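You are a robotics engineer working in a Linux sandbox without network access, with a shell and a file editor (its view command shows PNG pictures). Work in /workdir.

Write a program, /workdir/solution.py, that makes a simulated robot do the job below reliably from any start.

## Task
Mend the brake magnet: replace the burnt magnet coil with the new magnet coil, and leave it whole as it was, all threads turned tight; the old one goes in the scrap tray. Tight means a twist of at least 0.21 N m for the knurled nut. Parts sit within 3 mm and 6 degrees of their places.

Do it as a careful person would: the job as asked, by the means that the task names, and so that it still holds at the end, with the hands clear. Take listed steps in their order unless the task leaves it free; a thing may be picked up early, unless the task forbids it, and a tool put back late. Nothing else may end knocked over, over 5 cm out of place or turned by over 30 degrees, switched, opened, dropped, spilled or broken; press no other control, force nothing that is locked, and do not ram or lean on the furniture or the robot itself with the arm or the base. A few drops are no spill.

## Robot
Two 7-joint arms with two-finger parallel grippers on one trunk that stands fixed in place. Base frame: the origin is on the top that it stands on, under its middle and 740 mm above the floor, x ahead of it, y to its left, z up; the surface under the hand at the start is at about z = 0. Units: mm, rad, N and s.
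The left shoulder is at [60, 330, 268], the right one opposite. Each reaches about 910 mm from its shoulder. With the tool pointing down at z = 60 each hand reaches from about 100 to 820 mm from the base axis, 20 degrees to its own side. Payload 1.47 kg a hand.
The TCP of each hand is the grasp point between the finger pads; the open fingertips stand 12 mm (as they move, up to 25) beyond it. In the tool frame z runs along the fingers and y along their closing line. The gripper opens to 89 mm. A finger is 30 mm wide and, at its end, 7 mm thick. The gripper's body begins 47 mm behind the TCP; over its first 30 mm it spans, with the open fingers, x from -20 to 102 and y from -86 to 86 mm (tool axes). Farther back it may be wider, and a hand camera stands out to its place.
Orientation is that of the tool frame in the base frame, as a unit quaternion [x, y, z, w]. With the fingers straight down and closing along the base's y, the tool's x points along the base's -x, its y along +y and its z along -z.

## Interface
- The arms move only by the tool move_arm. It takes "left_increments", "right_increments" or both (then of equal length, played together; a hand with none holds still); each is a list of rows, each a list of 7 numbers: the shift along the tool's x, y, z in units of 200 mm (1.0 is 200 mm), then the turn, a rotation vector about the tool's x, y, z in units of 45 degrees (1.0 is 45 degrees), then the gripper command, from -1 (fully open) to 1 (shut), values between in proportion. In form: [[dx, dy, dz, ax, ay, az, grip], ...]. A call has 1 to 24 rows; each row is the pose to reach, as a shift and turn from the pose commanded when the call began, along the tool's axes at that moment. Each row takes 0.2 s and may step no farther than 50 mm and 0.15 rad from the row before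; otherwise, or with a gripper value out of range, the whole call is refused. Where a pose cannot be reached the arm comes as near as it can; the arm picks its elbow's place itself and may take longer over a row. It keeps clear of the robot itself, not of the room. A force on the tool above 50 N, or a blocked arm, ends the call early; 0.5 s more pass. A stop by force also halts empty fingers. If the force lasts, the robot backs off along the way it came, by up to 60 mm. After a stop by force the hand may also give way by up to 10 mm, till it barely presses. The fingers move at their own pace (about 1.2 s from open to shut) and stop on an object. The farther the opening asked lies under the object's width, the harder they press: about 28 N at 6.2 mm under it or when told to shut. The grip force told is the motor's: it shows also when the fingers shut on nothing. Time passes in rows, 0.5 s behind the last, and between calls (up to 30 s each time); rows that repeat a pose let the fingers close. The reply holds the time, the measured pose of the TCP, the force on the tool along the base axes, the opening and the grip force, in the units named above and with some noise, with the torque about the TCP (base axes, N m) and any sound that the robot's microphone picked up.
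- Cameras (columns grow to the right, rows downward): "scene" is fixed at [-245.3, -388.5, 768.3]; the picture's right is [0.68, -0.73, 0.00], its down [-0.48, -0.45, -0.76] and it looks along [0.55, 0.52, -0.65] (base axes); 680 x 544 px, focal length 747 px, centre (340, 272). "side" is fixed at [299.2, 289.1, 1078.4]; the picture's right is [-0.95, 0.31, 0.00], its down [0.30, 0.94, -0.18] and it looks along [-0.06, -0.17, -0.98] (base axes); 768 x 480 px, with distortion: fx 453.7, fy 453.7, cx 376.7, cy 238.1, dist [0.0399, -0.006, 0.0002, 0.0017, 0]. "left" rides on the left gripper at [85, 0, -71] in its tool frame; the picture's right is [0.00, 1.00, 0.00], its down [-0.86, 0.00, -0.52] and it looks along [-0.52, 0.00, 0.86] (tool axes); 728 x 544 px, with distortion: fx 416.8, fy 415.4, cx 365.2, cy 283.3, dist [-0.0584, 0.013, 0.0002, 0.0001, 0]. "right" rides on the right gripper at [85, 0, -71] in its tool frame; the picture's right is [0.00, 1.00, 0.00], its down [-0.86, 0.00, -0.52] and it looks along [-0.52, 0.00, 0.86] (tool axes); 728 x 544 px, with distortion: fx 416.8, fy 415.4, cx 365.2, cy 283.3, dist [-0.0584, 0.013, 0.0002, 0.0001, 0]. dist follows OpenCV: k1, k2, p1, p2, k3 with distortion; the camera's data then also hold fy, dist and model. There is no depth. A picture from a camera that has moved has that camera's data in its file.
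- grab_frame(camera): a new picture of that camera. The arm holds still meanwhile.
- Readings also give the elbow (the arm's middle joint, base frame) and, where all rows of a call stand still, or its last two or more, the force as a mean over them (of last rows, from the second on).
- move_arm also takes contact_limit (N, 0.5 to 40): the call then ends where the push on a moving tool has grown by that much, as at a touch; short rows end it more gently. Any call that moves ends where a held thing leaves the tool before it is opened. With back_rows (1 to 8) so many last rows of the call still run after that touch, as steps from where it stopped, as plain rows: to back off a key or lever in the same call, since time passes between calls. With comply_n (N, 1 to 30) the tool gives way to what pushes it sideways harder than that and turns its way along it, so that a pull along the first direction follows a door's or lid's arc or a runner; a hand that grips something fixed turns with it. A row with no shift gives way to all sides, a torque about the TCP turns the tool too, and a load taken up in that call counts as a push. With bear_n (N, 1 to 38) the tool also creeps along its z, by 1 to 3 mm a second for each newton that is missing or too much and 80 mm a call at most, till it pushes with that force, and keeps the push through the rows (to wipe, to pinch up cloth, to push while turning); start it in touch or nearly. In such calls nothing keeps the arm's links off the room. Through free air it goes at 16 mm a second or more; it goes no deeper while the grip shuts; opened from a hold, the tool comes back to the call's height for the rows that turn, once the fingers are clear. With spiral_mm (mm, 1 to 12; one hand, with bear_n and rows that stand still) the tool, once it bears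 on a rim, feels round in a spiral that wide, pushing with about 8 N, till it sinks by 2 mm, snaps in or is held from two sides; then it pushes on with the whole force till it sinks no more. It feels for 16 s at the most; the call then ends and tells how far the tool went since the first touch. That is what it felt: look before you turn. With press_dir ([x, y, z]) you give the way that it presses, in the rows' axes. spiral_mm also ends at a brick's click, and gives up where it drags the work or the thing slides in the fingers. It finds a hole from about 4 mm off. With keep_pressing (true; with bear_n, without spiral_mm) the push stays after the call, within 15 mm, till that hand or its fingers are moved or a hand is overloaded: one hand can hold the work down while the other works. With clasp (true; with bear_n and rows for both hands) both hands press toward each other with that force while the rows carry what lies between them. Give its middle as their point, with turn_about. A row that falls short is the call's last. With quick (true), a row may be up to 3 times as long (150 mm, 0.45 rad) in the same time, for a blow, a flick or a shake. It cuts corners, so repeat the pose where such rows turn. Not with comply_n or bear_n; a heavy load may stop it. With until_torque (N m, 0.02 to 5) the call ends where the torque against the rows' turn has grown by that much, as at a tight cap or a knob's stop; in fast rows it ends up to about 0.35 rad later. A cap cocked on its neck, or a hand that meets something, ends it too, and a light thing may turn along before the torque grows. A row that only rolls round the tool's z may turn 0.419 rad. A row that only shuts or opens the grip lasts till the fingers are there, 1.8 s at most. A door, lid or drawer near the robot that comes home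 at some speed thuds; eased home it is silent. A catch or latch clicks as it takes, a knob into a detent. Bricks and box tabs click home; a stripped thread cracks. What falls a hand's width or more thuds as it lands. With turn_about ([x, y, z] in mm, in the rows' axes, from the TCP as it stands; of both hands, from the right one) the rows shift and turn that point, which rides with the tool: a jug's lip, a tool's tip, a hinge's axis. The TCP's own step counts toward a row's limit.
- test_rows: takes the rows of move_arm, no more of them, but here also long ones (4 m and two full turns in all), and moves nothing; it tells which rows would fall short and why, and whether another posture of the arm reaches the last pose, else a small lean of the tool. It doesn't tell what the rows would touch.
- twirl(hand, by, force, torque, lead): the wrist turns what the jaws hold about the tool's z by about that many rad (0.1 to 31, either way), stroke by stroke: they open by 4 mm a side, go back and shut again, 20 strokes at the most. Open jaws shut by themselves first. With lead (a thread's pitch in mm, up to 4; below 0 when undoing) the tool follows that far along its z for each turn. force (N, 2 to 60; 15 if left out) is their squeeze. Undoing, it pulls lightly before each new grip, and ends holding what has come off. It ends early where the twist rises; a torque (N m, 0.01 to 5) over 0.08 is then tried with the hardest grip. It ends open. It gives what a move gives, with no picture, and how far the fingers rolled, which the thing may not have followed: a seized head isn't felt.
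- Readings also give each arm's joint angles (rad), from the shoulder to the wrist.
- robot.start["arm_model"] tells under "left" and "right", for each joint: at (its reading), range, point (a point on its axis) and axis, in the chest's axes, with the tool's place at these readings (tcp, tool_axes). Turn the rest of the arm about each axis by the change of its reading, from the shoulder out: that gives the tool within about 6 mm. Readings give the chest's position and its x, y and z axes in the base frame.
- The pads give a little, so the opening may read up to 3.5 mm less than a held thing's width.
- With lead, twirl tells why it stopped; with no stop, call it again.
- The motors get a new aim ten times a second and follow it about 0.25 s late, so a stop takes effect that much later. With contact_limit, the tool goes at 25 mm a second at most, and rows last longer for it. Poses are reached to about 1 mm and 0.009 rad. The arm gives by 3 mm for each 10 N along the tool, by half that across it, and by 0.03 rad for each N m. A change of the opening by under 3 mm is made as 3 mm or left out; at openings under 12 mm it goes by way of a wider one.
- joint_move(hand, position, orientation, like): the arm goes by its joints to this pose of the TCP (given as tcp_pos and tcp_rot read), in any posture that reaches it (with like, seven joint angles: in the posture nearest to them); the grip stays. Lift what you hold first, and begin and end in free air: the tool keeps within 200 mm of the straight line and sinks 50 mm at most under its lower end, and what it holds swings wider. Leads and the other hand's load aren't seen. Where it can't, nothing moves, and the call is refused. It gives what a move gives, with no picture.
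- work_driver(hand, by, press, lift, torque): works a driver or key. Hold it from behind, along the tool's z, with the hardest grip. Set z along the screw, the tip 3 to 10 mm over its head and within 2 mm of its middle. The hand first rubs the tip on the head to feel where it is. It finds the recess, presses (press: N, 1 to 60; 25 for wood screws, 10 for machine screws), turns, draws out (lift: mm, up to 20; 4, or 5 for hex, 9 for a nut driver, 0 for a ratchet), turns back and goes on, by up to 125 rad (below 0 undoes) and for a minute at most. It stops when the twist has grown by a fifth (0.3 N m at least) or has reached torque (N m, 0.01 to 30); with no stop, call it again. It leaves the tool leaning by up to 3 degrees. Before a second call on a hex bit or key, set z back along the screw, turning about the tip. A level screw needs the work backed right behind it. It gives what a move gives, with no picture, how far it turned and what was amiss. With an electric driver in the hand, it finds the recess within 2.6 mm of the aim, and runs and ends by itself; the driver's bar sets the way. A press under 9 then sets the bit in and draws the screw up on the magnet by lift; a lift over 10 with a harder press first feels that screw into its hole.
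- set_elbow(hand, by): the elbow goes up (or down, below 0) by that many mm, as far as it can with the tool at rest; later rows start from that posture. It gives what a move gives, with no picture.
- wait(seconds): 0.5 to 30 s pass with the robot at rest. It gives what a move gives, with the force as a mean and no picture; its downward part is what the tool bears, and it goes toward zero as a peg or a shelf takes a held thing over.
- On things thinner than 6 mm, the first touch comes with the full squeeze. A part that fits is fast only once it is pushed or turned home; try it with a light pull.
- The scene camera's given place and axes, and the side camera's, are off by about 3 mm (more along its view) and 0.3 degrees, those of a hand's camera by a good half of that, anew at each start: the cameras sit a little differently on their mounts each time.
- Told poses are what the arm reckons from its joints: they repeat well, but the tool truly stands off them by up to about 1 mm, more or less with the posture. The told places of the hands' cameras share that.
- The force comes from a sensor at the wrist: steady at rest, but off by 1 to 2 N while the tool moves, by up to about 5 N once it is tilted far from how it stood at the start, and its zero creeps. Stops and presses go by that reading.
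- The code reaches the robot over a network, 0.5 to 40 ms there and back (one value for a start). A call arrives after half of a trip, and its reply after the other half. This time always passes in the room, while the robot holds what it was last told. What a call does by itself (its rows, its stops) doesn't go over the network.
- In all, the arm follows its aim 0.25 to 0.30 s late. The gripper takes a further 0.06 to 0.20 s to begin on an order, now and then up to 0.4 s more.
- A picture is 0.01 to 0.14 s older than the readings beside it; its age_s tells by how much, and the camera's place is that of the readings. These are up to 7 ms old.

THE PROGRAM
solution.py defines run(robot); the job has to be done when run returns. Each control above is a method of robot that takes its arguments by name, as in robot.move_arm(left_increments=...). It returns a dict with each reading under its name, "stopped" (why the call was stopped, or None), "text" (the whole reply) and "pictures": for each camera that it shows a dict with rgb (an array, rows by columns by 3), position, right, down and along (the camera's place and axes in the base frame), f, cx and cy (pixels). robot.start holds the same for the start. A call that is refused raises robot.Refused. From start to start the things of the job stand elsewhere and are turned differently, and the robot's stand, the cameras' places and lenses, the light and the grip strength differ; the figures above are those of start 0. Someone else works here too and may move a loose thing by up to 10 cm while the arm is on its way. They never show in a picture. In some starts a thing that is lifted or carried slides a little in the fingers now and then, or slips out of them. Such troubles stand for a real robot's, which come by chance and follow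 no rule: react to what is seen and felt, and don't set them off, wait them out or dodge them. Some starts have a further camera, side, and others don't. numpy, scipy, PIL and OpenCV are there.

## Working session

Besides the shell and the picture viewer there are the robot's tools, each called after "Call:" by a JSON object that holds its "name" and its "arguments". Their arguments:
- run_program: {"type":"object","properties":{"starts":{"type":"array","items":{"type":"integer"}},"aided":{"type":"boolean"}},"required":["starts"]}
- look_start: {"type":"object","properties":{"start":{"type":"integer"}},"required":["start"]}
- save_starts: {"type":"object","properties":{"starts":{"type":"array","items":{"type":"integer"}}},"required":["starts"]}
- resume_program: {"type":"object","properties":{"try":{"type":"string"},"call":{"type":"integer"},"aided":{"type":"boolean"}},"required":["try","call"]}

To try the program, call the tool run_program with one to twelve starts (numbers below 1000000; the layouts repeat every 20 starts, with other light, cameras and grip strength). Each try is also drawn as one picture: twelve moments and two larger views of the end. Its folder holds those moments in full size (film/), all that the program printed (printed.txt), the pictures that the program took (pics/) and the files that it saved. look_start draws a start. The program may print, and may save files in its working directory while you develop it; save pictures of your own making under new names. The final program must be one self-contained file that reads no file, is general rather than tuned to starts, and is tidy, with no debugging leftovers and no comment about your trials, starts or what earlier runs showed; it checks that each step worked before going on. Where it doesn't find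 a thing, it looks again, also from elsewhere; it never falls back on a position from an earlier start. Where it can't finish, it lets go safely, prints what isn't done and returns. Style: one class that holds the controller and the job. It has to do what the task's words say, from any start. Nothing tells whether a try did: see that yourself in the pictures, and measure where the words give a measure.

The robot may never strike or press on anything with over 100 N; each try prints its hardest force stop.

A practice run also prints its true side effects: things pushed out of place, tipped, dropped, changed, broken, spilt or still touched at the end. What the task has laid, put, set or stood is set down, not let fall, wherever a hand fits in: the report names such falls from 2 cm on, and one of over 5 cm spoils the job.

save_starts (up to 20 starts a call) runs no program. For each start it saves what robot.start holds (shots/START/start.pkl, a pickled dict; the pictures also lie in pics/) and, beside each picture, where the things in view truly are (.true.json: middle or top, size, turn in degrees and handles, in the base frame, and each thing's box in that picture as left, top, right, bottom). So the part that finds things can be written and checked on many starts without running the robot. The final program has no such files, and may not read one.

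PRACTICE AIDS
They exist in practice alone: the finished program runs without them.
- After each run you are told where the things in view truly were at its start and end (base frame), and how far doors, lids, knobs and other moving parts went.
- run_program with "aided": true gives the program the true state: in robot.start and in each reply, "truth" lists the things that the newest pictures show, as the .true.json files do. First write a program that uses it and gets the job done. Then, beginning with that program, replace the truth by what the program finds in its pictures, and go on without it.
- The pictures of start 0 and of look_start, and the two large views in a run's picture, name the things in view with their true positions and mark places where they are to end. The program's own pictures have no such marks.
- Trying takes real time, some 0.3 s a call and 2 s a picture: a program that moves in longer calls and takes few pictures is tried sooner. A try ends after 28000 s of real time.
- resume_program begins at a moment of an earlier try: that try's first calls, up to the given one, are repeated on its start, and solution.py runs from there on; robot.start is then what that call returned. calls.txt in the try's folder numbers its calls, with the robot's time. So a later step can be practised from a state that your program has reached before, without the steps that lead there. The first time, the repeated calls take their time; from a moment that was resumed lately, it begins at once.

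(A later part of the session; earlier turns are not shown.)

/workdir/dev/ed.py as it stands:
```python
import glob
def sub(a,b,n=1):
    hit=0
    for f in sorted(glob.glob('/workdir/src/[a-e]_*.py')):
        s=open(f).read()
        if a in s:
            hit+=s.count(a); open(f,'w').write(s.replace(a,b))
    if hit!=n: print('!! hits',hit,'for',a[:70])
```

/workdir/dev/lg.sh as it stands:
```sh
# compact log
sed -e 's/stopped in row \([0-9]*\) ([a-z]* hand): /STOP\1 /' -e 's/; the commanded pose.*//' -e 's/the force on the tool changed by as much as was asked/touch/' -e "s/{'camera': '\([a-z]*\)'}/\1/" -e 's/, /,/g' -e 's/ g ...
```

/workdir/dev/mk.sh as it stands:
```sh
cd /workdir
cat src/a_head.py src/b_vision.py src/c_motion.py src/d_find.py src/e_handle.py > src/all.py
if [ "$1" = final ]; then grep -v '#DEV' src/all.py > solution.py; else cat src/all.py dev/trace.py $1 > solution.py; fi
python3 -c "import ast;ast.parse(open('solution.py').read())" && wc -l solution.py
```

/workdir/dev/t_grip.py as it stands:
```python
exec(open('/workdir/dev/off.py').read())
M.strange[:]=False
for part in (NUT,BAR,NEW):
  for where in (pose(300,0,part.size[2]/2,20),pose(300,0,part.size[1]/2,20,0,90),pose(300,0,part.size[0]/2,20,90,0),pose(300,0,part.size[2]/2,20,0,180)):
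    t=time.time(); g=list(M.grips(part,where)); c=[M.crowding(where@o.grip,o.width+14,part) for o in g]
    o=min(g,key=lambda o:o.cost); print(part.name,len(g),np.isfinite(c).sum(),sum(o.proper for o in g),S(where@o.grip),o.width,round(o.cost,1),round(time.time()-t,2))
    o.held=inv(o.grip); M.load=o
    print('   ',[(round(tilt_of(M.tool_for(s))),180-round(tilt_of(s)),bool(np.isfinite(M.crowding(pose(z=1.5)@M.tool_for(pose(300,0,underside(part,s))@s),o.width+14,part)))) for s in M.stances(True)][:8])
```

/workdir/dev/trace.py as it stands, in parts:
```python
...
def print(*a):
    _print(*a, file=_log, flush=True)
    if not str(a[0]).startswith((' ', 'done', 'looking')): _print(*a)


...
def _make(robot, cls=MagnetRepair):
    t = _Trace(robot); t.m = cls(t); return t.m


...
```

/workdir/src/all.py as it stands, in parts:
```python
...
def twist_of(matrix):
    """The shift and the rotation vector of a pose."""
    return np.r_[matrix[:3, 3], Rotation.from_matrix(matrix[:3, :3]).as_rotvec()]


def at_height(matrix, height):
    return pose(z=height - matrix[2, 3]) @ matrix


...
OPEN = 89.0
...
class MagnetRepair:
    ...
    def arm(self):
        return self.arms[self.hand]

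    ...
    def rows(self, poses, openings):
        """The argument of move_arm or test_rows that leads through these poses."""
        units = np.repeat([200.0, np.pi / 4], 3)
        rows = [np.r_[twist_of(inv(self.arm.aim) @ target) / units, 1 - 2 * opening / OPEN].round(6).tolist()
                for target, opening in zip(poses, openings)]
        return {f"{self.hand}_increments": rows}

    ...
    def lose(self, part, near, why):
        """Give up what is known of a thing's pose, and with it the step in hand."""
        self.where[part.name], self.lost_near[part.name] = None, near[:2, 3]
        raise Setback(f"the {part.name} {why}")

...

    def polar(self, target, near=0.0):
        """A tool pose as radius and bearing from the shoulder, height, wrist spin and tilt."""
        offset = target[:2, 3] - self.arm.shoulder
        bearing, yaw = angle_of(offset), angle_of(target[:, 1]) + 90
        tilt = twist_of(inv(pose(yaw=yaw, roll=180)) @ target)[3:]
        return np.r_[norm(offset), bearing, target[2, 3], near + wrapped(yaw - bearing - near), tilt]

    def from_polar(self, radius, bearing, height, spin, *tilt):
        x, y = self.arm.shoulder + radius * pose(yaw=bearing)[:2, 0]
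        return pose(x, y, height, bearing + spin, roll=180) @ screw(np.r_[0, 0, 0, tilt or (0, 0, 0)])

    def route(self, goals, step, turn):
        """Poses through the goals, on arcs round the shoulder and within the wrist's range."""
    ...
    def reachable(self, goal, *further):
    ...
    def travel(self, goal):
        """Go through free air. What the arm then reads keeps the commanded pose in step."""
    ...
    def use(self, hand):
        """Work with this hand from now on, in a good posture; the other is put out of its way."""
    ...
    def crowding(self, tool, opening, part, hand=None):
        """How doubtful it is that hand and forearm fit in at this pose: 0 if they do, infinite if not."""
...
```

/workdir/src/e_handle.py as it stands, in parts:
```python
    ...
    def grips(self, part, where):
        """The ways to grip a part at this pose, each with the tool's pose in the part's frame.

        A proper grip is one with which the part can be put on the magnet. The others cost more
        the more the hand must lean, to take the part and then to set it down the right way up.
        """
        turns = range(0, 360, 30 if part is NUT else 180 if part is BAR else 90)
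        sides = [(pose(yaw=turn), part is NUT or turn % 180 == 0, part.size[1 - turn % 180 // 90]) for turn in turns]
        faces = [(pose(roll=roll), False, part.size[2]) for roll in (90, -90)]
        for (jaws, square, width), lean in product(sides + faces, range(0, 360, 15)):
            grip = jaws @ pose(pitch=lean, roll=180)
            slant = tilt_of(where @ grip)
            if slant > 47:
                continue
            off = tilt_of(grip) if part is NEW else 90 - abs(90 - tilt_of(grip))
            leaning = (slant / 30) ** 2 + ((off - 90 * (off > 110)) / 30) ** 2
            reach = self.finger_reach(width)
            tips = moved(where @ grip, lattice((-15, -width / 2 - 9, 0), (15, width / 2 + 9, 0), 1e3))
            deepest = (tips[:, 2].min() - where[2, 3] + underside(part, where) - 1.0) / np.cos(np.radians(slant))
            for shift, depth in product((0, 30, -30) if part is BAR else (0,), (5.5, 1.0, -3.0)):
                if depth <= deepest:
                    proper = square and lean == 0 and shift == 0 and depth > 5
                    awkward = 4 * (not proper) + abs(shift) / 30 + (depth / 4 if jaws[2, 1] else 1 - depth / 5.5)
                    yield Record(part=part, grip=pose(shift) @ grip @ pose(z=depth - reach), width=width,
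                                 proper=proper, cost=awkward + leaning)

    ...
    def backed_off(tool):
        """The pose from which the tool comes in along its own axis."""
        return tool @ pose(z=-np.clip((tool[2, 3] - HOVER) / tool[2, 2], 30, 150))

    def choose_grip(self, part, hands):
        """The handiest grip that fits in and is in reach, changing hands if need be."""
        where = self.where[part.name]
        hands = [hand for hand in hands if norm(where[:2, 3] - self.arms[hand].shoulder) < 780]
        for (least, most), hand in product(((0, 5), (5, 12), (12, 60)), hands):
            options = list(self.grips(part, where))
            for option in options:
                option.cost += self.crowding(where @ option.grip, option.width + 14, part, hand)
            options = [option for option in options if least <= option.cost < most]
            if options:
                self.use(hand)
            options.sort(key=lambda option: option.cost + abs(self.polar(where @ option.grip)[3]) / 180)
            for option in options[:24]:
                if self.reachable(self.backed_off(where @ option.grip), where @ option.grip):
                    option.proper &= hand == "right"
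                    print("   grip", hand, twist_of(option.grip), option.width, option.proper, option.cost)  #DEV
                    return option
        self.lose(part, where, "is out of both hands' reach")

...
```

```bash
cd /workdir && cat > /tmp/e.py <<'EOF'
exec(open('/workdir/dev/ed.py').read())
sub('''((off - 90 * (off > 110)) / 30) ** 2
''','''((off / 30) ** 2 if off < 110 else (off / 30 - 3) ** 2 + 12)
''')
s=open('/workdir/src/e_handle.py').read()
a=s.index("        for (least, most), hand in product"); b=s.index('        self.lose(part, where, "is out of both')
s=s[:a]+'''        options = [Record(**vars(grip), hand=hand) for hand, grip in product(hands, self.grips(part, where))]
        for option in options:
            tool = where @ option.grip
            option.cost += abs(self.polar(tool, hand=option.hand)[3]) / 180
            option.cost += self.crowding(tool, option.width + 14, part, option.hand)
        options = sorted((option for option in options if np.isfinite(option.cost)), key=lambda option: option.cost)[:100]
        for option in sorted(options, key=lambda option: ((option.cost - options[0].cost) // 5, hands.index(option.hand))):
            self.use(option.hand)
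            if self.reachable(self.backed_off(where @ option.grip), where @ option.grip):
                option.proper &= option.hand == "right"
                print("   grip", option.hand, twist_of(option.grip), option.width, option.proper, option.cost)  #DEV
                return option
'''+s[b:]
open('/workdir/src/e_handle.py','w').write(s)
sub('''    def polar(self, target, near=0.0):''','''    def polar(self, target, near=0.0, hand=None):''')
sub('''        offset = target[:2, 3] - self.arm.shoulder
''','''        offset = target[:2, 3] - self.arms[hand or self.hand].shoulder
''')
EOF
python3 /tmp/e.py; python3 dev/t_grip.py | tail -8; sh dev/lg.sh runs/018_start4 200 | awk 'NR>104' | grep -v "take_nut\|candidate"
```

```text
new coil 84 74 2 [300.    0.   40.5] [ 20.   0. 180.] 57.0 0.0 0.19
    [(0, 0, True), (0, 0, True), (0, 0, True), (0, 0, True), (60, 60, True), (60, 60, False), (60, 60, False), (60, 60, False)]
new coil 84 80 0 [304.07 -11.19  40.4 ] [110. -45. 180.] 54.0 8.5 0.2
    [(45, 0, False), (30, 15, True), (15, 30, True), (7, 38, True), (45, 90, True), (30, 75, True), (15, 60, True), (60, 69, False)]
new coil 84 80 0 [310.96   3.99  38.67] [ 20.  45. 180.] 57.0 8.5 0.2
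    [(45, 0, True), (30, 15, True), (15, 30, True), (7, 38, True), (45, 90, False), (30, 75, True), (15, 60, True), (60, 69, False)]
new coil 84 74 0 [310.96   3.99  35.67] [-160.  -45. -180.] 57.0 20.5 0.19
    [(45, 90, False), (30, 105, True), (15, 120, True), (60, 111, False), (60, 111, False), (7, 128, True), (52, 116, True), (52, 116, True)]
   in hand keeper bar [-0.08 -0.81  1.09  0.02  0.34  0.35] 0.66
   held [ 0.39 -0.81 21.28] [-0.01  0.   -1.  ]
  .102 202s r travel<set_down<park<put_aside n1 p=[270.3,99.2,84.4] yaw=90.4 t=0 F=[0.1,0.0,-4.4] Tz=0.0 w=34.0 q3=0.2
  .103 204s r slide<lower<set_down<park n9 p=[270.6,99.2,43.1] yaw=90.3 t=1 F=[0.3,-0.5,-4.2] Tz=0.0 w=34.0 q3=0.1
  .104 207s r slide<lower<set_down<park n13 p=[270.5,98.9,28.4] yaw=90.3 t=0 F=[0.4,0.0,-3.3] Tz=0.01 w=34.0 q3=0.1 STOP9 touch
  .105 208s r jaws<let_go<set_down<park n1 p=[270.6,99.3,28.8] yaw=90.3 t=0 F=[0.3,0.0,0.1] Tz=0.01 w=47.6 q3=0.1
  .106 210s r slide<let_go<set_down<park n6 p=[270.9,99.7,170.0] yaw=90.3 t=0 F=[0.2,-0.4,-0.3] Tz=0.01 w=47.6 q3=0.1
done: take the keeper bar off
   grip right [ 0.    0.   16.5   3.14  0.    0.  ] 57.0 True 0.0
  .108 212s r jaws<approach<pick<scrap_old_coil n1 p=[270.8,100.3,170.1] yaw=90.3 t=0 F=[0.3,-0.2,0.1] Tz=0.0 w=70.8 q3=0.1
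  .109 214s r travel<approach<pick<scrap_old_coil n6 p=[244.2,-99.5,169.9] yaw=90.0 t=0 F=[0.3,0.0,0.1] Tz=0.02 w=70.8 q3=0.0
  .110 218s r slide<pick<scrap_old_coil n16 p=[244.4,-99.8,75.3] yaw=90.0 t=0 F=[0.4,-0.3,0.1] Tz=0.01 w=70.8 q3=0.0
  .111 pic right picture<see_in_hand<learn_bias<pick
   in hand burnt coil [ 0.02  0.29 -0.16 -0.06 -0.1   0.1 ] 0.63
  .112 220s r jaws<pick<scrap_old_coil n1 p=[244.9,-100.1,75.1] yaw=89.8 t=0 F=[2.7,1.4,0.1] Tz=0.02 w=56.8 q3=0.0
  .113 222s r slide<pick<scrap_old_coil n7 p=[244.0,-100.3,170.6] yaw=89.8 t=0 F=[0.2,-0.2,-3.8] Tz=0.01 w=56.8 q3=0.0
  .115 225s r travel<look_from<look_at<find_tray n12 p=[230.8,-362.4,215.7] yaw=33.1 t=0 F=[0.3,-0.3,-3.5] Tz=0.0 w=56.8 q3=-0.3
  .116 pic right picture<look_from<look_at<find_tray
   TRUE held [ 0.45 -0.21 16.7 ] 0
  .118 229s r travel<set_down<scrap_old_coil n12 p=[272.3,-349.6,101.0] yaw=-0.2 t=0 F=[0.3,0.0,-3.4] Tz=0.0 w=56.8 q3=-0.2
  .119 pic right picture<see_in_hand<regauge<set_down
   TRUE held [-0.3   0.37 17.  ] 0
   in hand burnt coil [-1.21 -0.1  -0.23 -0.05  0.22  0.02] 0.7
   held [-0.93 -0.1  16.87] [-0. -0. -1.]
  .120 230s r travel<set_down<scrap_old_coil n1 p=[273.7,-349.8,100.7] yaw=-0.1 t=0 F=[0.4,-0.2,-3.6] Tz=0.0 w=56.8 q3=-0.2
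  .121 232s r slide<lower<set_down<scrap_old_coil n9 p=[273.6,-350.2,58.5] yaw=0.3 t=0 F=[0.3,-0.1,-3.4] Tz=0.01 w=56.8 q3=-0.2
  .122 235s r slide<lower<set_down<scrap_old_coil n13 p=[273.2,-350.6,45.2] yaw=0.3 t=0 F=[0.5,0.1,-3.4] Tz=0.0 w=56.8 q3=-0.2 STOP9 touch
  .123 236s r jaws<let_go<set_down<scrap_old_coil n1 p=[273.8,-350.2,45.3] yaw=0.3 t=0 F=[0.5,-0.1,0.2] Tz=0.0 w=70.8 q3=-0.2
  .124 238s r slide<let_go<set_down<scrap_old_coil n5 p=[274.5,-350.0,169.9] yaw=0.3 t=0 F=[0.3,-0.2,-0.3] Tz=0.0 w=70.8 q3=-0.1
  .126 238s r travel<look_from<look_at<find_tray n2 p=[251.3,-350.3,214.9] yaw=-0.3 t=0 F=[0.4,0.2,0.0] Tz=0.01 w=70.8 q3=-0.1
  .127 pic right picture<look_from<look_at<find_tray
   in tray [ -0.2 -20.8  13. ]
done: put the burnt coil in the scrap tray
   grip right [ 0.    0.   16.5   3.14  0.    0.  ] 57.0 True 1.519169943106738e-11
  .129 240s r jaws<approach<pick<fetch n1 p=[251.1,-350.5,215.0] yaw=-0.3 t=0 F=[0.4,-0.2,-0.2] Tz=0.01 w=70.8 q3=-0.1
  .130 245s r travel<approach<pick<fetch n20 p=[234.6,61.2,278.0] yaw=133.3 t=0 F=[0.1,-0.1,-0.1] Tz=0.01 w=70.8 q3=0.2
  .131 247s r travel<approach<pick<fetch n7 p=[126.6,145.7,170.6] yaw=162.9 t=0 F=[0.3,-0.2,0.4] Tz=0.01 w=70.8 q3=0.4
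  .132 pic right picture<approach<pick<fetch
  .133 248s r travel<approach<pick<fetch n1 p=[126.2,146.2,170.8] yaw=162.9 t=0 F=[0.2,0.0,-0.1] Tz=0.0 w=70.8 q3=0.4
  .134 254s r slide<pick<fetch<bring_over_stud n22 p=[126.8,146.9,40.8] yaw=162.6 t=0 F=[0.5,-0.2,-0.2] Tz=0.0 w=70.8 q3=0.3
  .135 256s r jaws<pick<fetch<bring_over_stud n1 p=[126.6,146.4,40.8] yaw=162.8 t=0 F=[-1.0,-2.5,1.3] Tz=0.01 w=56.8 q3=0.3
  .136 258s r slide<pick<fetch<bring_over_stud n10 p=[126.9,146.7,170.6] yaw=162.8 t=0 F=[0.0,0.2,-3.4] Tz=0.01 w=56.8 q3=0.4
  .138 261s r travel<bring_over_stud<put_on n11 p=[244.5,-100.0,175.7] yaw=89.7 t=0 F=[0.0,0.0,-3.6] Tz=0.01 w=56.8 q3=0.1
  .139 pic right picture<see_in_hand<regauge<bring_over_stud
   TRUE held [-0.98 -0.57 17.7 ] 0
   in hand new coil [-1.1  -0.79  0.81 -0.05 -0.59  0.01] 0.77
   held [-1.09 -0.79 17.61] [ 0.01 -0.   -1.  ]
  .140 263s r travel<bring_over_stud<put_on n2 p=[245.0,-99.4,137.6] yaw=89.8 t=1 F=[0.3,0.1,-3.3] Tz=0.0 w=56.8 q3=0.1
  .141 268s r slide<lower<put_on n23 p=[245.3,-99.2,75.1] yaw=89.8 t=0 F=[0.2,-0.2,-2.9] Tz=0.01 w=56.8 q3=0.1 STOP23 touch
   left -0.5238082985427752
  .142 269s r jaws<let_go<put_on n1 p=[245.4,-99.2,75.1] yaw=89.9 t=1 F=[0.2,0.1,0.1] Tz=0.0 w=70.8 q3=0.1
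  .143 271s r slide<let_go<put_on n4 p=[245.4,-100.5,169.6] yaw=89.9 t=1 F=[0.3,-0.1,0.0] Tz=0.01 w=70.8 q3=0.1
  .144 pic right picture<check_home<put_on
   home new coil [ 0.91 -0.45  0.66  0.01  0.01 -0.01] 0.6847187810667525
done: put the new coil on the core
   grip right [ 0.    0.   19.06  3.14  0.    0.  ] 34.0 True 0.0
  .146 272s r jaws<approach<pick<fetch n1 p=[245.5,-100.3,169.5] yaw=89.8 t=1 F=[0.4,0.0,-0.2] Tz=0.01 w=47.6 q3=0.1
  .147 274s r travel<approach<pick<fetch n6 p=[270.2,100.8,169.9] yaw=89.9 t=0 F=[0.2,-0.2,0.0] Tz=0.01 w=47.6 q3=0.3
  .148 pic right picture<approach<pick<fetch
  .149 276s r travel<approach<pick<fetch n1 p=[270.5,100.0,169.8] yaw=89.8 t=0 F=[0.3,-0.2,0.0] Tz=0.01 w=47.6 q3=0.3
  .150 282s r slide<pick<fetch<bring_over_stud n24 p=[271.0,99.4,26.7] yaw=89.8 t=0 F=[0.4,0.0,-0.2] Tz=0.0 w=47.6 q3=0.3
  .151 283s r jaws<pick<fetch<bring_over_stud n1 p=[270.8,99.4,26.9] yaw=89.8 t=0 F=[-0.6,-0.3,1.4] Tz=-0.02 w=34.0 q3=0.3
  .152 286s r slide<pick<fetch<bring_over_stud n11 p=[270.3,98.7,170.0] yaw=89.8 t=0 F=[0.3,0.0,-4.3] Tz=0.0 w=34.0 q3=0.3
  .154 288s r travel<bring_over_stud<put_on n8 p=[244.9,-100.0,174.6] yaw=89.8 t=0 F=[0.5,0.2,-4.2] Tz=0.0 w=34.0 q3=0.1
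  .155 pic right picture<see_in_hand<regauge<bring_over_stud
   TRUE held [-0.06 -0.79 18.6 ] 0
   in hand keeper bar [-0.61 -0.59  1.13 -0.05 -0.1   0.01] 0.76
   held [-0.51 -0.59 20.05] [ 0. -0. -1.]
  .156 290s r travel<bring_over_stud<put_on n1 p=[245.1,-99.4,150.1] yaw=89.8 t=0 F=[0.2,0.0,-4.2] Tz=0.0 w=34.0 q3=0.1
  .157 293s r slide<lower<put_on n14 p=[245.1,-99.4,112.8] yaw=89.8 t=0 F=[-0.2,-0.4,-2.6] Tz=0.03 w=34.0 q3=0.1 STOP14 touch
   left -1.2587758822813129
  .158 294s r jaws<let_go<put_on n1 p=[245.1,-99.3,112.9] yaw=89.9 t=0 F=[0.1,-0.1,0.0] Tz=0.0 w=47.6 q3=0.1
  .159 296s r slide<let_go<put_on n3 p=[244.8,-99.9,170.2] yaw=89.8 t=0 F=[0.2,-0.1,0.0] Tz=0.01 w=47.6 q3=0.1
  .160 pic right picture<check_home<put_on
   home keeper bar [ 0.41 -0.05 -1.14 -0.01  0.02 -0.  ] 0.5375269002958177
done: put the keeper bar back
   grip right [ 0.    0.   19.5   3.14  0.    0.  ] 29.0 True 0.052500000000000005
  .162 297s r jaws<approach<pick<fetch n1 p=[244.8,-99.8,169.8] yaw=89.9 t=0 F=[0.1,0.0,0.2] Tz=0.01 w=42.8 q3=0.1
  .163 300s r travel<approach<pick<fetch n10 p=[370.4,-99.7,170.5] yaw=135.1 t=0 F=[0.0,-0.1,0.3] Tz=0.01 w=42.8 q3=-0.2
  .164 pic right picture<approach<pick<fetch
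  .165 301s r travel<approach<pick<fetch n1 p=[369.9,-99.7,170.5] yaw=135.1 t=0 F=[0.1,0.0,0.1] Tz=0.01 w=42.8 q3=-0.1
  .166 307s r slide<pick<fetch<bring_over_stud n24 p=[370.7,-98.9,26.9] yaw=135.0 t=0 F=[0.2,0.0,0.1] Tz=0.0 w=42.8 q3=-0.1
  .167 309s r jaws<pick<fetch<bring_over_stud n1 p=[370.6,-98.9,26.7] yaw=135.0 t=0 F=[0.1,-0.1,-0.1] Tz=0.01 w=0.0 q3=-0.1
  .168 310s r jaws<pick<fetch<bring_over_stud n1 p=[370.6,-98.9,26.6] yaw=135.0 t=0 F=[0.3,-0.2,0.0] Tz=0.01 w=43.3 q3=-0.1
  .169 312s r slide<pick<fetch<bring_over_stud n8 p=[369.9,-99.5,170.5] yaw=135.0 t=0 F=[0.2,0.1,-0.3] Tz=0.01 w=43.3 q3=-0.1
trying again: the knurled nut was missed
  .170 314s r jaws<stand_clear n1 p=[370.1,-99.4,170.7] yaw=135.0 t=0 F=[0.1,-0.2,0.0] Tz=0.01 w=57.3 q3=-0.1
looking for the knurled nut
  .171 315s r jaws<look_round<search<locate n1 p=[370.1,-99.4,170.7] yaw=135.0 t=0 F=[0.1,-0.2,0.0] Tz=0.01 w=88.8 q3=-0.1
  .173 317s r travel<look_from<look_round<search n7 p=[300.8,-107.9,230.7] yaw=186.7 t=0 F=[0.2,-0.1,0.0] Tz=0.01 w=88.8 q3=-0.2
  .174 pic right picture<look_from<look_round<search
   TRUE {'name': 'knurled nut','centre': [391.0,-43.0,7.0],'yaw': 82.0,'tilt': 0,'foot_top_z': [0.0,14.0]}
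  .176 319s r travel<look_from<look_round<search n8 p=[329.3,-42.6,230.0] yaw=126.8 t=0 F=[0.1,0.0,-0.2] Tz=0.01 w=88.8 q3=-0.0
  .177 pic right picture<look_from<look_round<search
   TRUE {'name': 'knurled nut','centre': [391.0,-43.0,7.0],'yaw': 82.0,'tilt': 0,'foot_top_z': [0.0,14.0]}
  .179 322s r travel<look_from<look_round<search n11 p=[377.9,-81.4,300.4] yaw=66.9 t=0 F=[-0.1,0.0,0.0] Tz=0.01 w=88.8 q3=0.0
  .180 pic right picture<look_from<look_round<search
   TRUE {'name': 'knurled nut','centre': [391.0,-43.0,7.0],'yaw': 82.0,'tilt': 0,'foot_top_z': [0.0,14.0]}
  .182 325s r travel<look_from<look_round<search n10 p=[390.0,-96.9,300.0] yaw=6.4 t=0 F=[0.0,0.1,0.0] Tz=0.01 w=88.8 q3=0.1
  .183 pic right picture<look_from<look_round<search
   TRUE {'name': 'knurled nut','centre': [391.0,-43.0,7.0],'yaw': 82.0,'tilt': 0,'foot_top_z': [0.0,14.0]}
  .185 327s r travel<look_from<look_round<search n8 p=[382.5,-115.2,300.2] yaw=-53.2 t=0 F=[-0.1,-0.6,0.0] Tz=0.01 w=88.8 q3=0.2
  .186 pic right picture<look_from<look_round<search
   TRUE {'name': 'knurled nut','centre': [391.0,-43.0,7.0],'yaw': 82.0,'tilt': 0,'foot_top_z': [0.0,14.0]}
  .188 330s r travel<look_from<look_round<search n11 p=[342.7,-164.0,229.5] yaw=246.6 t=0 F=[0.0,-0.3,-0.4] Tz=0.01 w=88.8 q3=0.3
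  .189 pic right picture<look_from<look_round<search
   TRUE {'name': 'knurled nut','centre': [391.0,-43.0,7.0],'yaw': 82.0,'tilt': 0,'foot_top_z': [0.0,14.0]}
   found [[  0.     0.     1.  ]
 [392.64 -42.49   7.  ]]
  .190 test reachable<choose_grip<approach<pick (row 6: the arm would meet the robot's body; short by 4.0 mm and 1.449 rad; another posture of the arm reaches the last 
  .191 test reachable<choose_grip<approach<pick (row 6: the arm would meet the robot's body; short by 4.0 mm and 1.466 rad; another posture of the arm reaches the last 
  .192 test reachable<choose_grip<approach<pick (row 6: the arm would meet the robot's body; short by 4.0 mm and 1.449 rad; another posture of the arm reaches the last 
  .193 339s r slide<rise_to<swing_to<use n7 p=[342.2,-164.0,364.9] yaw=246.6 t=0 F=[-0.1,-0.4,-0.3] Tz=0.01 w=88.8 q3=0.2
  .194 342s r swing_to<use<choose_grip<approach n0 p=[190.1,-687.4,375.2] yaw=-70.0 t=0 F=[0.3,0.0,0.0] Tz=0.01 w=88.8 q3=0.0
  .195 345s l swing_to<use<choose_grip<approach n0 p=[328.8,60.7,375.1] yaw=-45.0 t=0 F=[0.0,0.7,0.1] Tz=-0.01 w=88.8 q3=0.7
   grip left [-0.   -0.   19.5   0.    3.14  0.  ] 29.0 False 0.0
  .197 346s l jaws<approach<pick<fetch n1 p=[328.6,61.2,375.2] yaw=-45.0 t=0 F=[-0.3,0.6,0.0] Tz=-0.01 w=42.4 q3=0.7
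  .198 351s l travel<approach<pick<fetch n20 p=[392.6,-43.5,170.6] yaw=180.7 t=0 F=[-0.6,0.5,0.1] Tz=-0.01 w=42.4 q3=0.7
  .199 pic left picture<approach<pick<fetch
  .200 352s l travel<approach<pick<fetch n1 p=[392.8,-43.1,170.7] yaw=180.8 t=0 F=[-0.2,0.5,0.0] Tz=-0.01 w=42.4 q3=0.7
  .201 358s l slide<pick<fetch<bring_over_stud n24 p=[392.5,-43.4,27.0] yaw=180.8 t=0 F=[-0.4,0.5,0.0] Tz=-0.01 w=42.4 q3=0.6
  .202 360s l jaws<pick<fetch<bring_over_stud n1 p=[392.7,-43.4,27.0] yaw=180.7 t=0 F=[-0.9,0.6,0.1] Tz=-0.02 w=28.8 q3=0.5
  .203 362s l slide<pick<fetch<bring_over_stud n11 p=[392.9,-42.6,170.2] yaw=180.7 t=0 F=[-0.1,0.7,-0.7] Tz=-0.01 w=28.8 q3=0.7
  .205 367s l travel<set_down<park<fetch n20 p=[370.5,-40.7,109.8] yaw=-90.0 t=0 F=[-0.5,0.5,-0.4] Tz=-0.01 w=28.8 q3=0.6
  .206 368s l travel<set_down<park<fetch n1 p=[370.1,-40.6,82.2] yaw=-90.0 t=0 F=[-0.2,0.8,-0.6] Tz=-0.02 w=28.8 q3=0.6
  .207 pic left picture<see_in_hand<regauge<set_down
   TRUE held [ 2.31  0.19 20.21] 0
   in hand knurled nut [-1.18  0.31 -1.35 -0.   -4.06 -0.  ] 0.87
   held [-0.64  0.31 18.65] [ 0.07 -0.   -1.  ]
  .208 369s l travel<set_down<park<fetch n1 p=[371.1,-39.6,81.3] yaw=270.0 t=4 F=[-0.2,0.7,-0.4] Tz=0.0 w=28.8 q3=0.6
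  .209 371s l slide<lower<set_down<park n9 p=[370.5,-40.0,39.5] yaw=270.0 t=4 F=[0.0,0.9,-0.9] Tz=-0.01 w=28.8 q3=0.6
  .210 373s l slide<lower<set_down<park n14 p=[370.5,-39.8,27.4] yaw=270.0 t=4 F=[-0.2,0.8,0.1] Tz=-0.01 w=28.8 q3=0.5 STOP8 touch
  .211 374s l jaws<let_go<set_down<park n1 p=[370.5,-39.8,27.3] yaw=270.0 t=4 F=[-0.1,0.8,0.2] Tz=0.0 w=42.8 q3=0.5
  .212 376s l slide<let_go<set_down<park n6 p=[370.4,-29.7,170.3] yaw=270.0 t=4 F=[-0.2,1.0,0.2] Tz=-0.01 w=42.8 q3=0.7
  .213 380s l slide<rise_to<swing_to<use n10 p=[369.9,-28.8,364.7] yaw=-90.0 t=4 F=[0.0,0.7,-0.2] Tz=-0.01 w=42.8 q3=0.6
  .214 382s l swing_to<use<choose_grip<approach n0 p=[189.9,687.3,374.6] yaw=70.0 t=0 F=[0.1,0.5,0.1] Tz=-0.02 w=42.8 q3=-0.9
  .215 385s r swing_to<use<choose_grip<approach n0 p=[328.8,-61.1,375.2] yaw=45.0 t=0 F=[0.0,0.0,-0.1] Tz=0.02 w=88.8 q3=0.1
   grip right [-0.    0.   19.5   2.72  1.57  0.  ] 29.0 True 0.0
  .217 387s r jaws<approach<pick<fetch n1 p=[329.0,-61.4,375.1] yaw=44.9 t=0 F=[-0.1,-0.1,0.0] Tz=0.02 w=42.8 q3=0.1
  .218 390s r travel<approach<pick<fetch n14 p=[369.8,-40.8,169.8] yaw=150.0 t=0 F=[0.2,0.1,0.1] Tz=0.02 w=42.8 q3=-0.1
  .219 pic right picture<approach<pick<fetch
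  .220 391s r travel<approach<pick<fetch n1 p=[370.0,-44.3,169.2] yaw=149.9 t=0 F=[0.2,0.2,-0.1] Tz=0.02 w=42.8 q3=-0.1
  .221 398s r slide<pick<fetch<bring_over_stud n24 p=[370.6,-44.1,26.0] yaw=150.0 t=0 F=[0.0,0.2,0.1] Tz=0.01 w=42.8 q3=-0.1
  .222 399s r jaws<pick<fetch<bring_over_stud n1 p=[370.6,-43.9,26.2] yaw=150.0 t=0 F=[0.1,0.3,0.2] Tz=0.03 w=29.3 q3=-0.1
  .223 402s r slide<pick<fetch<bring_over_stud n11 p=[370.5,-43.5,170.0] yaw=150.0 t=0 F=[0.3,-0.1,-0.4] Tz=0.01 w=29.3 q3=-0.1
  .225 403s r travel<bring_over_stud<set_nut_on_stud<screw_nut_on n6 p=[244.4,-100.3,174.8] yaw=190.7 t=0 F=[0.2,0.1,-0.4] Tz=0.01 w=29.3 q3=-0.1
  .226 pic right picture<see_in_hand<regauge<bring_over_stud
   TRUE held [ 0.52 -0.57 19.8 ] 0
   in hand knurled nut [ 0.03  0.07  0.46 -0.   -0.69 -0.  ] 0.79
   held [ 0.22  0.06 19.65] [ 0.01 -0.   -1.  ]
  .227 405s r travel<bring_over_stud<set_nut_on_stud<screw_nut_on n1 p=[244.8,-100.5,150.2] yaw=190.4 t=1 F=[-0.1,-0.2,-1.0] Tz=0.02 w=29.3 q3=-0.1
  .228 407s r slide<lower<set_nut_on_stud<screw_nut_on n9 p=[245.4,-99.7,136.4] yaw=190.6 t=1 F=[0.2,0.3,0.2] Tz=0.01 w=29.3 q3=-0.1 STOP9 touch
   entered 7.741521407184791
  .229 408s r jaws<let_go<set_nut_on_stud<screw_nut_on n1 p=[245.4,-99.7,136.3] yaw=190.6 t=1 F=[0.0,0.2,0.0] Tz=0.01 w=43.3 q3=-0.1
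  .230 409s r slide<let_go<set_nut_on_stud<screw_nut_on n2 p=[244.8,-100.1,170.7] yaw=190.6 t=1 F=[0.0,-0.1,-0.2] Tz=0.02 w=43.3 q3=-0.1
  .231 410s r jaws<nut_rise<screw_nut_on n1 p=[244.9,-100.0,170.5] yaw=190.6 t=1 F=[0.2,-0.1,0.0] Tz=0.01 w=40.5 q3=-0.1
  .232 415s r travel<nut_rise<screw_nut_on n20 p=[245.0,-99.9,169.6] yaw=36.8 t=0 F=[0.1,0.0,0.0] Tz=0.01 w=40.5 q3=0.4
  .233 418s r travel<nut_rise<screw_nut_on n11 p=[244.6,-99.8,169.9] yaw=-47.5 t=0 F=[0.0,0.0,0.1] Tz=0.02 w=40.5 q3=0.7
  .234 pic right picture<nut_rise<screw_nut_on
   rise 8.63263062117798 0.7838613101975527
  .240 432s r catch_thread<screw_nut_on n16 p=[245.4,-99.9,137.2] yaw=-47.2 t=0 F=[5.3,0.6,1.7] Tz=0.04 w=28.8 q3=0.7
  .241 432s r catch_thread<screw_nut_on n1 p=[245.4,-99.9,137.2] yaw=-47.2 t=0 F=[5.3,0.6,1.8] Tz=0.04 w=28.8 q3=0.7
  .242 433s r thread_holds<catch_thread<screw_nut_on n3 p=[245.4,-99.9,137.2] yaw=-47.2 t=0 F=[9.3,4.6,-8.5] Tz=0.04 w=28.8 q3=0.7
   pull -8.5 0.0
  .243 434s r thread_holds<catch_thread<screw_nut_on n1 p=[245.4,-99.9,137.2] yaw=-47.2 t=0 F=[5.6,0.8,1.9] Tz=0.04 w=28.8 q3=0.7
  .248 445s r screw_nut_on n8 p=[246.2,-100.4,135.5] yaw=-48.2 t=0 F=[8.1,-4.4,1.7] Tz=0.02 w=28.8 q3=0.6
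  .250 452s r screw_nut_on n8 p=[246.3,-100.5,134.8] yaw=-47.9 t=0 F=[7.1,-4.4,1.2] Tz=0.03 w=28.8 q3=0.6
  .252 458s r screw_nut_on n8 p=[246.2,-100.5,134.1] yaw=-47.8 t=0 F=[8.8,-4.5,-0.2] Tz=0.04 w=29.3 q3=0.6
  .254 465s r screw_nut_on n8 p=[246.3,-100.5,134.0] yaw=-47.9 t=0 F=[5.5,-3.3,1.4] Tz=0.03 w=29.3 q3=0.6
  .256 471s r screw_nut_on n8 p=[246.0,-100.6,132.8] yaw=-47.8 t=0 F=[9.0,-4.0,0.1] Tz=0.03 w=29.3 q3=0.6
  .258 477s r screw_nut_on n8 p=[246.1,-100.5,132.5] yaw=-47.8 t=0 F=[7.5,-4.3,1.2] Tz=0.02 w=29.3 q3=0.6
  .260 484s r screw_nut_on n8 p=[246.1,-100.3,131.8] yaw=-47.4 t=0 F=[7.5,-1.6,0.3] Tz=0.03 w=29.3 q3=0.6
  .262 491s r screw_nut_on n8 p=[246.1,-100.1,131.1] yaw=-47.6 t=0 F=[6.2,-1.3,-0.1] Tz=0.04 w=28.8 q3=0.6
  .264 497s r screw_nut_on n8 p=[246.2,-100.3,130.8] yaw=-47.6 t=0 F=[5.5,-3.6,1.5] Tz=0.03 w=28.8 q3=0.6
  .266 503s r screw_nut_on n8 p=[246.1,-100.2,129.8] yaw=-47.5 t=0 F=[7.1,-0.7,0.2] Tz=0.03 w=28.4 q3=0.6
  .268 510s r screw_nut_on n8 p=[246.2,-100.5,129.6] yaw=-47.6 t=0 F=[8.3,-4.5,0.5] Tz=0.04 w=28.8 q3=0.6
  .270 516s r screw_nut_on n8 p=[245.6,-99.0,129.0] yaw=87.0 t=0 F=[0.0,-1.7,1.1] Tz=-0.06 w=28.8 q3=0.2 STOP4 the torque grew by the amount asked
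  .271 517s r jaws<tighten<screw_nut_on n1 p=[245.6,-99.0,129.0] yaw=87.0 t=0 F=[0.0,0.2,0.1] Tz=0.02 w=40.5 q3=0.2
  .275 527s r tighten<screw_nut_on n17 p=[244.7,-99.8,128.6] yaw=4.8 t=0 F=[0.4,-0.8,0.4] Tz=0.16 w=28.8 q3=0.5
  .276 528s r tighten<screw_nut_on n1 p=[244.5,-99.7,128.6] yaw=1.3 t=0 F=[-0.1,0.2,0.2] Tz=0.31 w=28.8 q3=0.5
  .277 529s r jaws<screw_nut_on n1 p=[244.6,-99.7,128.6] yaw=0.8 t=0 F=[0.1,0.2,0.3] Tz=0.01 w=40.0 q3=0.5
  .278 530s r slide<screw_nut_on n3 p=[244.1,-99.7,170.0] yaw=0.8 t=0 F=[0.3,0.1,-0.1] Tz=0.02 w=40.0 q3=0.4
  .279 pic right picture<check_home<screw_nut_on
   home knurled nut [-0.12 -0.42  0.53  0.03  0.01 -0.  ] 0.8416397011367022
the nut took a twist of 0.29 N m
done: screw the nut on tight
  .280 531s r jaws<stand_clear<_run_code<_run_module_as_main n1 p=[244.2,-99.6,170.4] yaw=0.8 t=0 F=[0.2,0.1,0.1] Tz=0.01 w=54.0 q3=0.4
  .281 533s r slide<rise_to<_run_code<_run_module_as_main n7 p=[244.2,-100.2,300.6] yaw=0.8 t=0 F=[0.2,0.4,0.0] Tz=0.01 w=54.0 q3=0.3
 magnet [244.52 -99.82   0.01   0.     0.     1.57] cam [-1.12  1.59  2.35  0.18  0.44  0.32] real 857.5450141429901
```

```bash
cd /workdir && cat > /tmp/e.py <<'EOF'
exec(open('/workdir/dev/ed.py').read())
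sub('''        units = np.repeat([200.0, np.pi / 4], 3)
        rows = [np.r_[twist_of(inv(self.arm.aim) @ target) / units, 1 - 2 * opening / OPEN].round(6).tolist()
                for target, opening in zip(poses, openings)]
''','''        rows, turn = [], np.zeros(3)
        for target, opening in zip(poses, openings):
            shift, short_way = np.split(twist_of(inv(self.arm.aim) @ target), 2)
            long_way = short_way * (1 - 2 * np.pi / (norm(short_way) or 1.0))
            turn = long_way if norm(long_way - turn) < norm(short_way - turn) else short_way
            rows.append(np.r_[shift / 200, turn / (np.pi / 4), 1 - 2 * opening / OPEN].round(6).tolist())
''')
EOF
python3 /tmp/e.py; cat > dev/x_wrap.py <<'EOF'

def run(robot):
    m=_make(robot); m.hand='left'; m.use('right')
    m.strange[:]=False
    m.travel(m.from_polar(330,30,230,-143))
    for spin in (0,60,120,150):
        goal=m.from_polar(440,41,170,spin)
        poses=m.route([at_height(m.arm.aim,345),at_height(goal,345),goal],150.,.7)
        new=m.rows(poses,[89]*len(poses))
        old={'right_increments':[np.r_[twist_of(inv(m.arm.aim)@t)/np.repeat([200,np.pi/4],3),-1].tolist() for t in poses]}
        _print(spin,'new',robot.test_rows(**new)['text'][:200]); _print(spin,'old',robot.test_rows(**old)['text'][:200])
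EOF
sh dev/mk.sh dev/x_wrap.py
```

```text
1332 solution.py
```

Call:
{"name": "run_program", "arguments": {"starts": [0], "aided": true}}

```text
start 0: the program ran to its end; ended at 14 s after 13 calls; force stops 0; side effects: none; picture: runs/019_start0/film.png
truly, at the start (base frame, mm): magnet coil middle [334.0, 75.0, 24.0], turned 144.0 degrees; keeper bar middle [245.0, 100.0, 94.0], turned -90.0 degrees; knurled nut middle [245.0, 100.0, 109.0], turned -90.0 degrees; burnt magnet coil middle [245.0, 100.0, 58.0], turned -90.0 degrees; scrap tray top [250.0, -150.0, 4.0], turned -90.0 degrees; leaflet middle [621.0, 258.0, 133.0], turned -90.0 degrees; scrap tray middle [250.0, -150.0, 15.0], turned -90.0 degrees; brake motor middle [598.0, -270.0, 82.0], turned -82.0 degrees
truly, at the end (base frame, mm): magnet coil middle [334.0, 75.0, 24.0], turned 144.0 degrees; keeper bar middle [245.0, 100.0, 94.0], turned -90.0 degrees; knurled nut middle [245.0, 100.0, 109.0], turned -90.0 degrees; burnt magnet coil middle [245.0, 100.0, 58.0], turned -90.0 degrees; scrap tray top [250.0, -150.0, 4.0], turned -90.0 degrees; scrap tray middle [250.0, -150.0, 15.0], turned -90.0 degrees; end shield middle [325.0, -380.0, 12.0], turned 4.0 degrees; brake motor middle [598.0, -270.0, 82.0], turned -82.0 degrees
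0 new every row is in reach
0 old every row is in reach
60 new every row is in reach
60 old right hand would fall short: row 7, 8, 9 (row 7: joint 7 at its end (1 is at the shoulder); short by 5.0 mm and 1.134 rad; another posture of the arm reaches the last pose)
120 new every row is in reach
120 old right hand would fall short: row 6, 7, 8, 9, 10 (row 6: joint 7 at its end (1 is at the shoulder); short by 4.0 mm and 1.292 rad; another posture of the arm reaches the last pose)
150 new every row is in reach
150 old right hand would fall short: row 6, 7, 8, 9, 11 (row 6: the arm would meet the robot's body; short by 4.0 mm and 1.326 rad; another posture of the arm reaches the last pose)
```

```bash
cd /workdir && sh dev/mk.sh
```

```text
1321 solution.py
```

Call:
{"name": "run_program", "arguments": {"starts": [0,1,2,3,8,10,11,12], "aided": true}}

```text
start 0: the program ran to its end; ended at 523 s after 260 calls; force stops 0; side effects: none; picture: runs/020_start0/film.png
truly, at the start (base frame, mm): magnet coil middle [334.0, 75.0, 24.0], turned 144.0 degrees; keeper bar middle [245.0, 100.0, 94.0], turned -90.0 degrees; knurled nut middle [245.0, 100.0, 109.0], turned -90.0 degrees; burnt magnet coil middle [245.0, 100.0, 58.0], turned -90.0 degrees; scrap tray top [250.0, -150.0, 4.0], turned -90.0 degrees; leaflet middle [621.0, 258.0, 133.0], turned -90.0 degrees; scrap tray middle [250.0, -150.0, 15.0], turned -90.0 degrees; brake motor middle [598.0, -270.0, 82.0], turned -82.0 degrees
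truly, at the end (base frame, mm): magnet coil middle [246.0, 100.0, 58.0], turned 90.0 degrees; keeper bar middle [245.0, 100.0, 94.0], turned 90.0 degrees; knurled nut middle [245.0, 100.0, 109.0], turned 47.0 degrees; burnt magnet coil middle [242.0, -150.0, 28.0], turned -90.0 degrees; scrap tray top [250.0, -150.0, 4.0], turned -90.0 degrees; scrap tray middle [250.0, -150.0, 15.0], turned -90.0 degrees
trying again: the keeper bar slipped out of the fingers
the nut took a twist of 0.33 N m

start 1: the program ran to its end; ended at 488 s after 243 calls; force stops 0; side effects: none; picture: runs/020_start1/film.png
truly, at the start (base frame, mm): magnet coil middle [178.0, 240.0, 24.0], turned -163.0 degrees; keeper bar middle [245.0, 0.0, 94.0], turned -90.0 degrees; knurled nut middle [245.0, 0.0, 109.0], turned -90.0 degrees; burnt magnet coil middle [245.0, 0.0, 58.0], turned -90.0 degrees; scrap tray top [250.0, -250.0, 4.0], turned -90.0 degrees; leaflet middle [573.0, 201.0, 133.0], turned -106.0 degrees; scrap tray middle [250.0, -250.0, 15.0], turned -90.0 degrees; brake motor middle [598.0, -370.0, 82.0], turned -82.0 degrees
truly, at the end (base frame, mm): magnet coil middle [246.0, 0.0, 58.0], turned -90.0 degrees; keeper bar middle [245.0, 0.0, 94.0], turned -90.0 degrees; knurled nut middle [245.0, 0.0, 109.0], turned 44.0 degrees; burnt magnet coil middle [257.0, -251.0, 28.0], turned 91.0 degrees; scrap tray top [250.0, -250.0, 4.0], turned -90.0 degrees; scrap tray middle [250.0, -250.0, 15.0], turned -90.0 degrees; leaflet middle [573.0, 201.0, 133.0], turned -106.0 degrees
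trying again: the keeper bar slipped out of the fingers
the nut took a twist of 0.32 N m

start 2: the program ran to its end; ended at 676 s after 355 calls; force stops 0; side effects: none; picture: runs/020_start2/film.png
truly, at the start (base frame, mm): magnet coil middle [184.0, 199.0, 24.0], turned 171.0 degrees; keeper bar middle [195.0, 50.0, 94.0], turned -90.0 degrees; knurled nut middle [195.0, 50.0, 109.0], turned -90.0 degrees; burnt magnet coil middle [195.0, 50.0, 58.0], turned -90.0 degrees; scrap tray top [200.0, -200.0, 4.0], turned -90.0 degrees; leaflet middle [452.0, 187.0, 133.0], turned -89.0 degrees; scrap tray middle [200.0, -200.0, 15.0], turned -90.0 degrees; brake motor middle [549.0, -320.0, 82.0], turned -82.0 degrees
truly, at the end (base frame, mm): magnet coil middle [195.0, 50.0, 58.0], turned 90.0 degrees; keeper bar middle [195.0, 50.0, 94.0], turned -90.0 degrees; knurled nut middle [195.0, 50.0, 109.0], turned 51.0 degrees; burnt magnet coil middle [208.0, -182.0, 28.0], turned -90.0 degrees; scrap tray top [200.0, -200.0, 4.0], turned -90.0 degrees; leaflet middle [452.0, 187.0, 133.0], turned -89.0 degrees; scrap tray middle [200.0, -200.0, 15.0], turned -90.0 degrees
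trying again: the new coil was missed
trying again: the new coil is not where it was
trying again: the new coil slipped out of the fingers
the nut took a twist of 0.37 N m

start 3: the program ran to its end; ended at 467 s after 234 calls; force stops 0; side effects: none; picture: runs/020_start3/film.png
truly, at the start (base frame, mm): magnet coil middle [158.0, 170.0, 24.0], turned 29.0 degrees; keeper bar middle [245.0, 150.0, 94.0], turned -90.0 degrees; knurled nut middle [245.0, 150.0, 109.0], turned -90.0 degrees; burnt magnet coil middle [245.0, 150.0, 58.0], turned -90.0 degrees; scrap tray top [250.0, -100.0, 4.0], turned -90.0 degrees; leaflet middle [490.0, 330.0, 133.0], turned -86.0 degrees; brake motor middle [599.0, -220.0, 82.0], turned -82.0 degrees; scrap tray middle [250.0, -100.0, 15.0], turned -90.0 degrees
truly, at the end (base frame, mm): magnet coil middle [245.0, 150.0, 58.0], turned 90.0 degrees; keeper bar middle [245.0, 150.0, 94.0], turned -90.0 degrees; knurled nut middle [245.0, 150.0, 109.0], turned 48.0 degrees; burnt magnet coil middle [259.0, -100.0, 28.0], turned -90.0 degrees; scrap tray top [250.0, -100.0, 4.0], turned -90.0 degrees; leaflet middle [490.0, 330.0, 133.0], turned -86.0 degrees; scrap tray middle [250.0, -100.0, 15.0], turned -90.0 degrees
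the nut took a twist of 0.29 N m

start 8: the program ran to its end; ended at 555 s after 276 calls; force stops 0; side effects: none; picture: runs/020_start8/film.png
truly, at the start (base frame, mm): magnet coil middle [246.0, 46.0, 24.0], turned -81.0 degrees; keeper bar middle [145.0, 50.0, 94.0], turned -90.0 degrees; knurled nut middle [145.0, 50.0, 109.0], turned -90.0 degrees; burnt magnet coil middle [145.0, 50.0, 58.0], turned -90.0 degrees; scrap tray top [150.0, -200.0, 4.0], turned -90.0 degrees; brake motor middle [499.0, -320.0, 82.0], turned -82.0 degrees; leaflet middle [464.0, 219.0, 133.0], turned -85.0 degrees; hook-up chart middle [796.0, -190.0, 183.0], turned 90.0 degrees
truly, at the end (base frame, mm): magnet coil middle [145.0, 51.0, 58.0], turned -90.0 degrees; keeper bar middle [145.0, 50.0, 94.0], turned -91.0 degrees; knurled nut middle [145.0, 50.0, 109.0], turned 48.0 degrees; burnt magnet coil middle [158.0, -165.0, 28.0], turned -89.0 degrees; scrap tray top [150.0, -200.0, 4.0], turned -90.0 degrees; scrap tray middle [150.0, -200.0, 15.0], turned -90.0 degrees; leaflet middle [464.0, 219.0, 133.0], turned -85.0 degrees
trying again: the keeper bar is not seated
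trying again: the keeper bar was missed
the nut took a twist of 0.34 N m

start 10: the program ran to its end; ended at 422 s after 241 calls; force stops 10, the hardest at 76 N; side effects: none; picture: runs/020_start10/film.png
truly, at the start (base frame, mm): magnet coil middle [273.0, 303.0, 24.0], turned 6.0 degrees; keeper bar middle [245.0, 0.0, 94.0], turned -90.0 degrees; knurled nut middle [245.0, 0.0, 109.0], turned -90.0 degrees; burnt magnet coil middle [245.0, 0.0, 58.0], turned -90.0 degrees; scrap tray top [250.0, -250.0, 4.0], turned -90.0 degrees; leaflet middle [497.0, 5.0, 133.0], turned -88.0 degrees; scrap tray middle [250.0, -250.0, 15.0], turned -90.0 degrees; brake motor middle [599.0, -370.0, 82.0], turned -82.0 degrees
truly, at the end (base frame, mm): magnet coil middle [246.0, -1.0, 58.0], turned 90.0 degrees; keeper bar middle [418.0, -300.0, 8.0], turned -136.0 degrees; knurled nut middle [250.0, 171.0, 7.0], turned 61.0 degrees; burnt magnet coil middle [256.0, -249.0, 28.0], turned -90.0 degrees; scrap tray top [250.0, -250.0, 4.0], turned -90.0 degrees; leaflet middle [504.0, 3.0, 133.0], turned -86.0 degrees; brake motor middle [599.0, -370.0, 82.0], turned -82.0 degrees; scrap tray middle [250.0, -250.0, 15.0], turned -90.0 degrees; hook-up chart middle [896.0, -240.0, 183.0], turned 90.0 degrees
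trying again: the hand met something
trying again: the hand met something
trying again: the hand met something
trying again: the hand met something
trying again: the hand met something
trying again: the hand met something
trying again: the hand met something
trying again: the hand met something
trying again: the hand met something
trying again: the hand met something
stopped: it went wrong too often
not done: put the keeper bar back; screw the nut on tight

start 11: the program ran to its end; ended at 397 s after 229 calls; force stops 9, the hardest at 58 N; side effects: none; picture: runs/020_start11/film.png
truly, at the start (base frame, mm): magnet coil middle [137.0, 220.0, 24.0], turned -67.0 degrees; keeper bar middle [145.0, 50.0, 94.0], turned -90.0 degrees; knurled nut middle [145.0, 50.0, 109.0], turned -90.0 degrees; burnt magnet coil middle [145.0, 50.0, 58.0], turned -90.0 degrees; scrap tray top [150.0, -200.0, 4.0], turned -90.0 degrees; brake motor middle [499.0, -320.0, 82.0], turned -82.0 degrees; leaflet middle [399.0, 69.0, 133.0], turned -111.0 degrees; hook-up chart middle [796.0, -190.0, 183.0], turned 90.0 degrees
truly, at the end (base frame, mm): magnet coil middle [145.0, 49.0, 58.0], turned -90.0 degrees; keeper bar middle [145.0, 50.0, 94.0], turned -90.0 degrees; knurled nut middle [249.0, 102.0, 7.0], turned 42.0 degrees; burnt magnet coil middle [158.0, -162.0, 28.0], turned -89.0 degrees; scrap tray top [150.0, -199.0, 4.0], turned -90.0 degrees; leaflet middle [401.0, 62.0, 133.0], turned -122.0 degrees; brake motor middle [499.0, -320.0, 82.0], turned -82.0 degrees; scrap tray middle [150.0, -199.0, 15.0], turned -90.0 degrees; end shield middle [225.0, -430.0, 12.0], turned 4.0 degrees
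trying again: the keeper bar is not seated
trying again: the hand met something
trying again: the hand met something
trying again: the hand met something
trying again: the hand met something
trying again: the hand met something
trying again: the hand met something
trying again: the hand met something
trying again: the hand met something
trying again: the hand met something
stopped: it went wrong too often
not done: put the keeper bar back; screw the nut on tight

start 12: the program ran to its end; ended at 646 s after 334 calls; force stops 0; side effects: none; picture: runs/020_start12/film.png
truly, at the start (base frame, mm): magnet coil middle [266.0, 342.0, 24.0], turned 102.0 degrees; keeper bar middle [195.0, 150.0, 94.0], turned -90.0 degrees; knurled nut middle [195.0, 150.0, 109.0], turned -90.0 degrees; burnt magnet coil middle [195.0, 150.0, 58.0], turned -90.0 degrees; scrap tray top [200.0, -100.0, 4.0], turned -90.0 degrees; scrap tray middle [200.0, -100.0, 15.0], turned -90.0 degrees; leaflet middle [533.0, 319.0, 133.0], turned -87.0 degrees
truly, at the end (base frame, mm): magnet coil middle [195.0, 150.0, 58.0], turned 90.0 degrees; keeper bar middle [195.0, 150.0, 94.0], turned -90.0 degrees; knurled nut middle [195.0, 150.0, 109.0], turned 53.0 degrees; burnt magnet coil middle [207.0, -100.0, 28.0], turned -90.0 degrees; scrap tray top [200.0, -100.0, 4.0], turned -90.0 degrees; scrap tray middle [200.0, -100.0, 15.0], turned -90.0 degrees; leaflet middle [533.0, 319.0, 133.0], turned -87.0 degrees
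trying again: the keeper bar slipped out of the fingers
trying again: the keeper bar slipped out of the fingers
trying again: the new coil was missed
the nut took a twist of 0.28 N m
```

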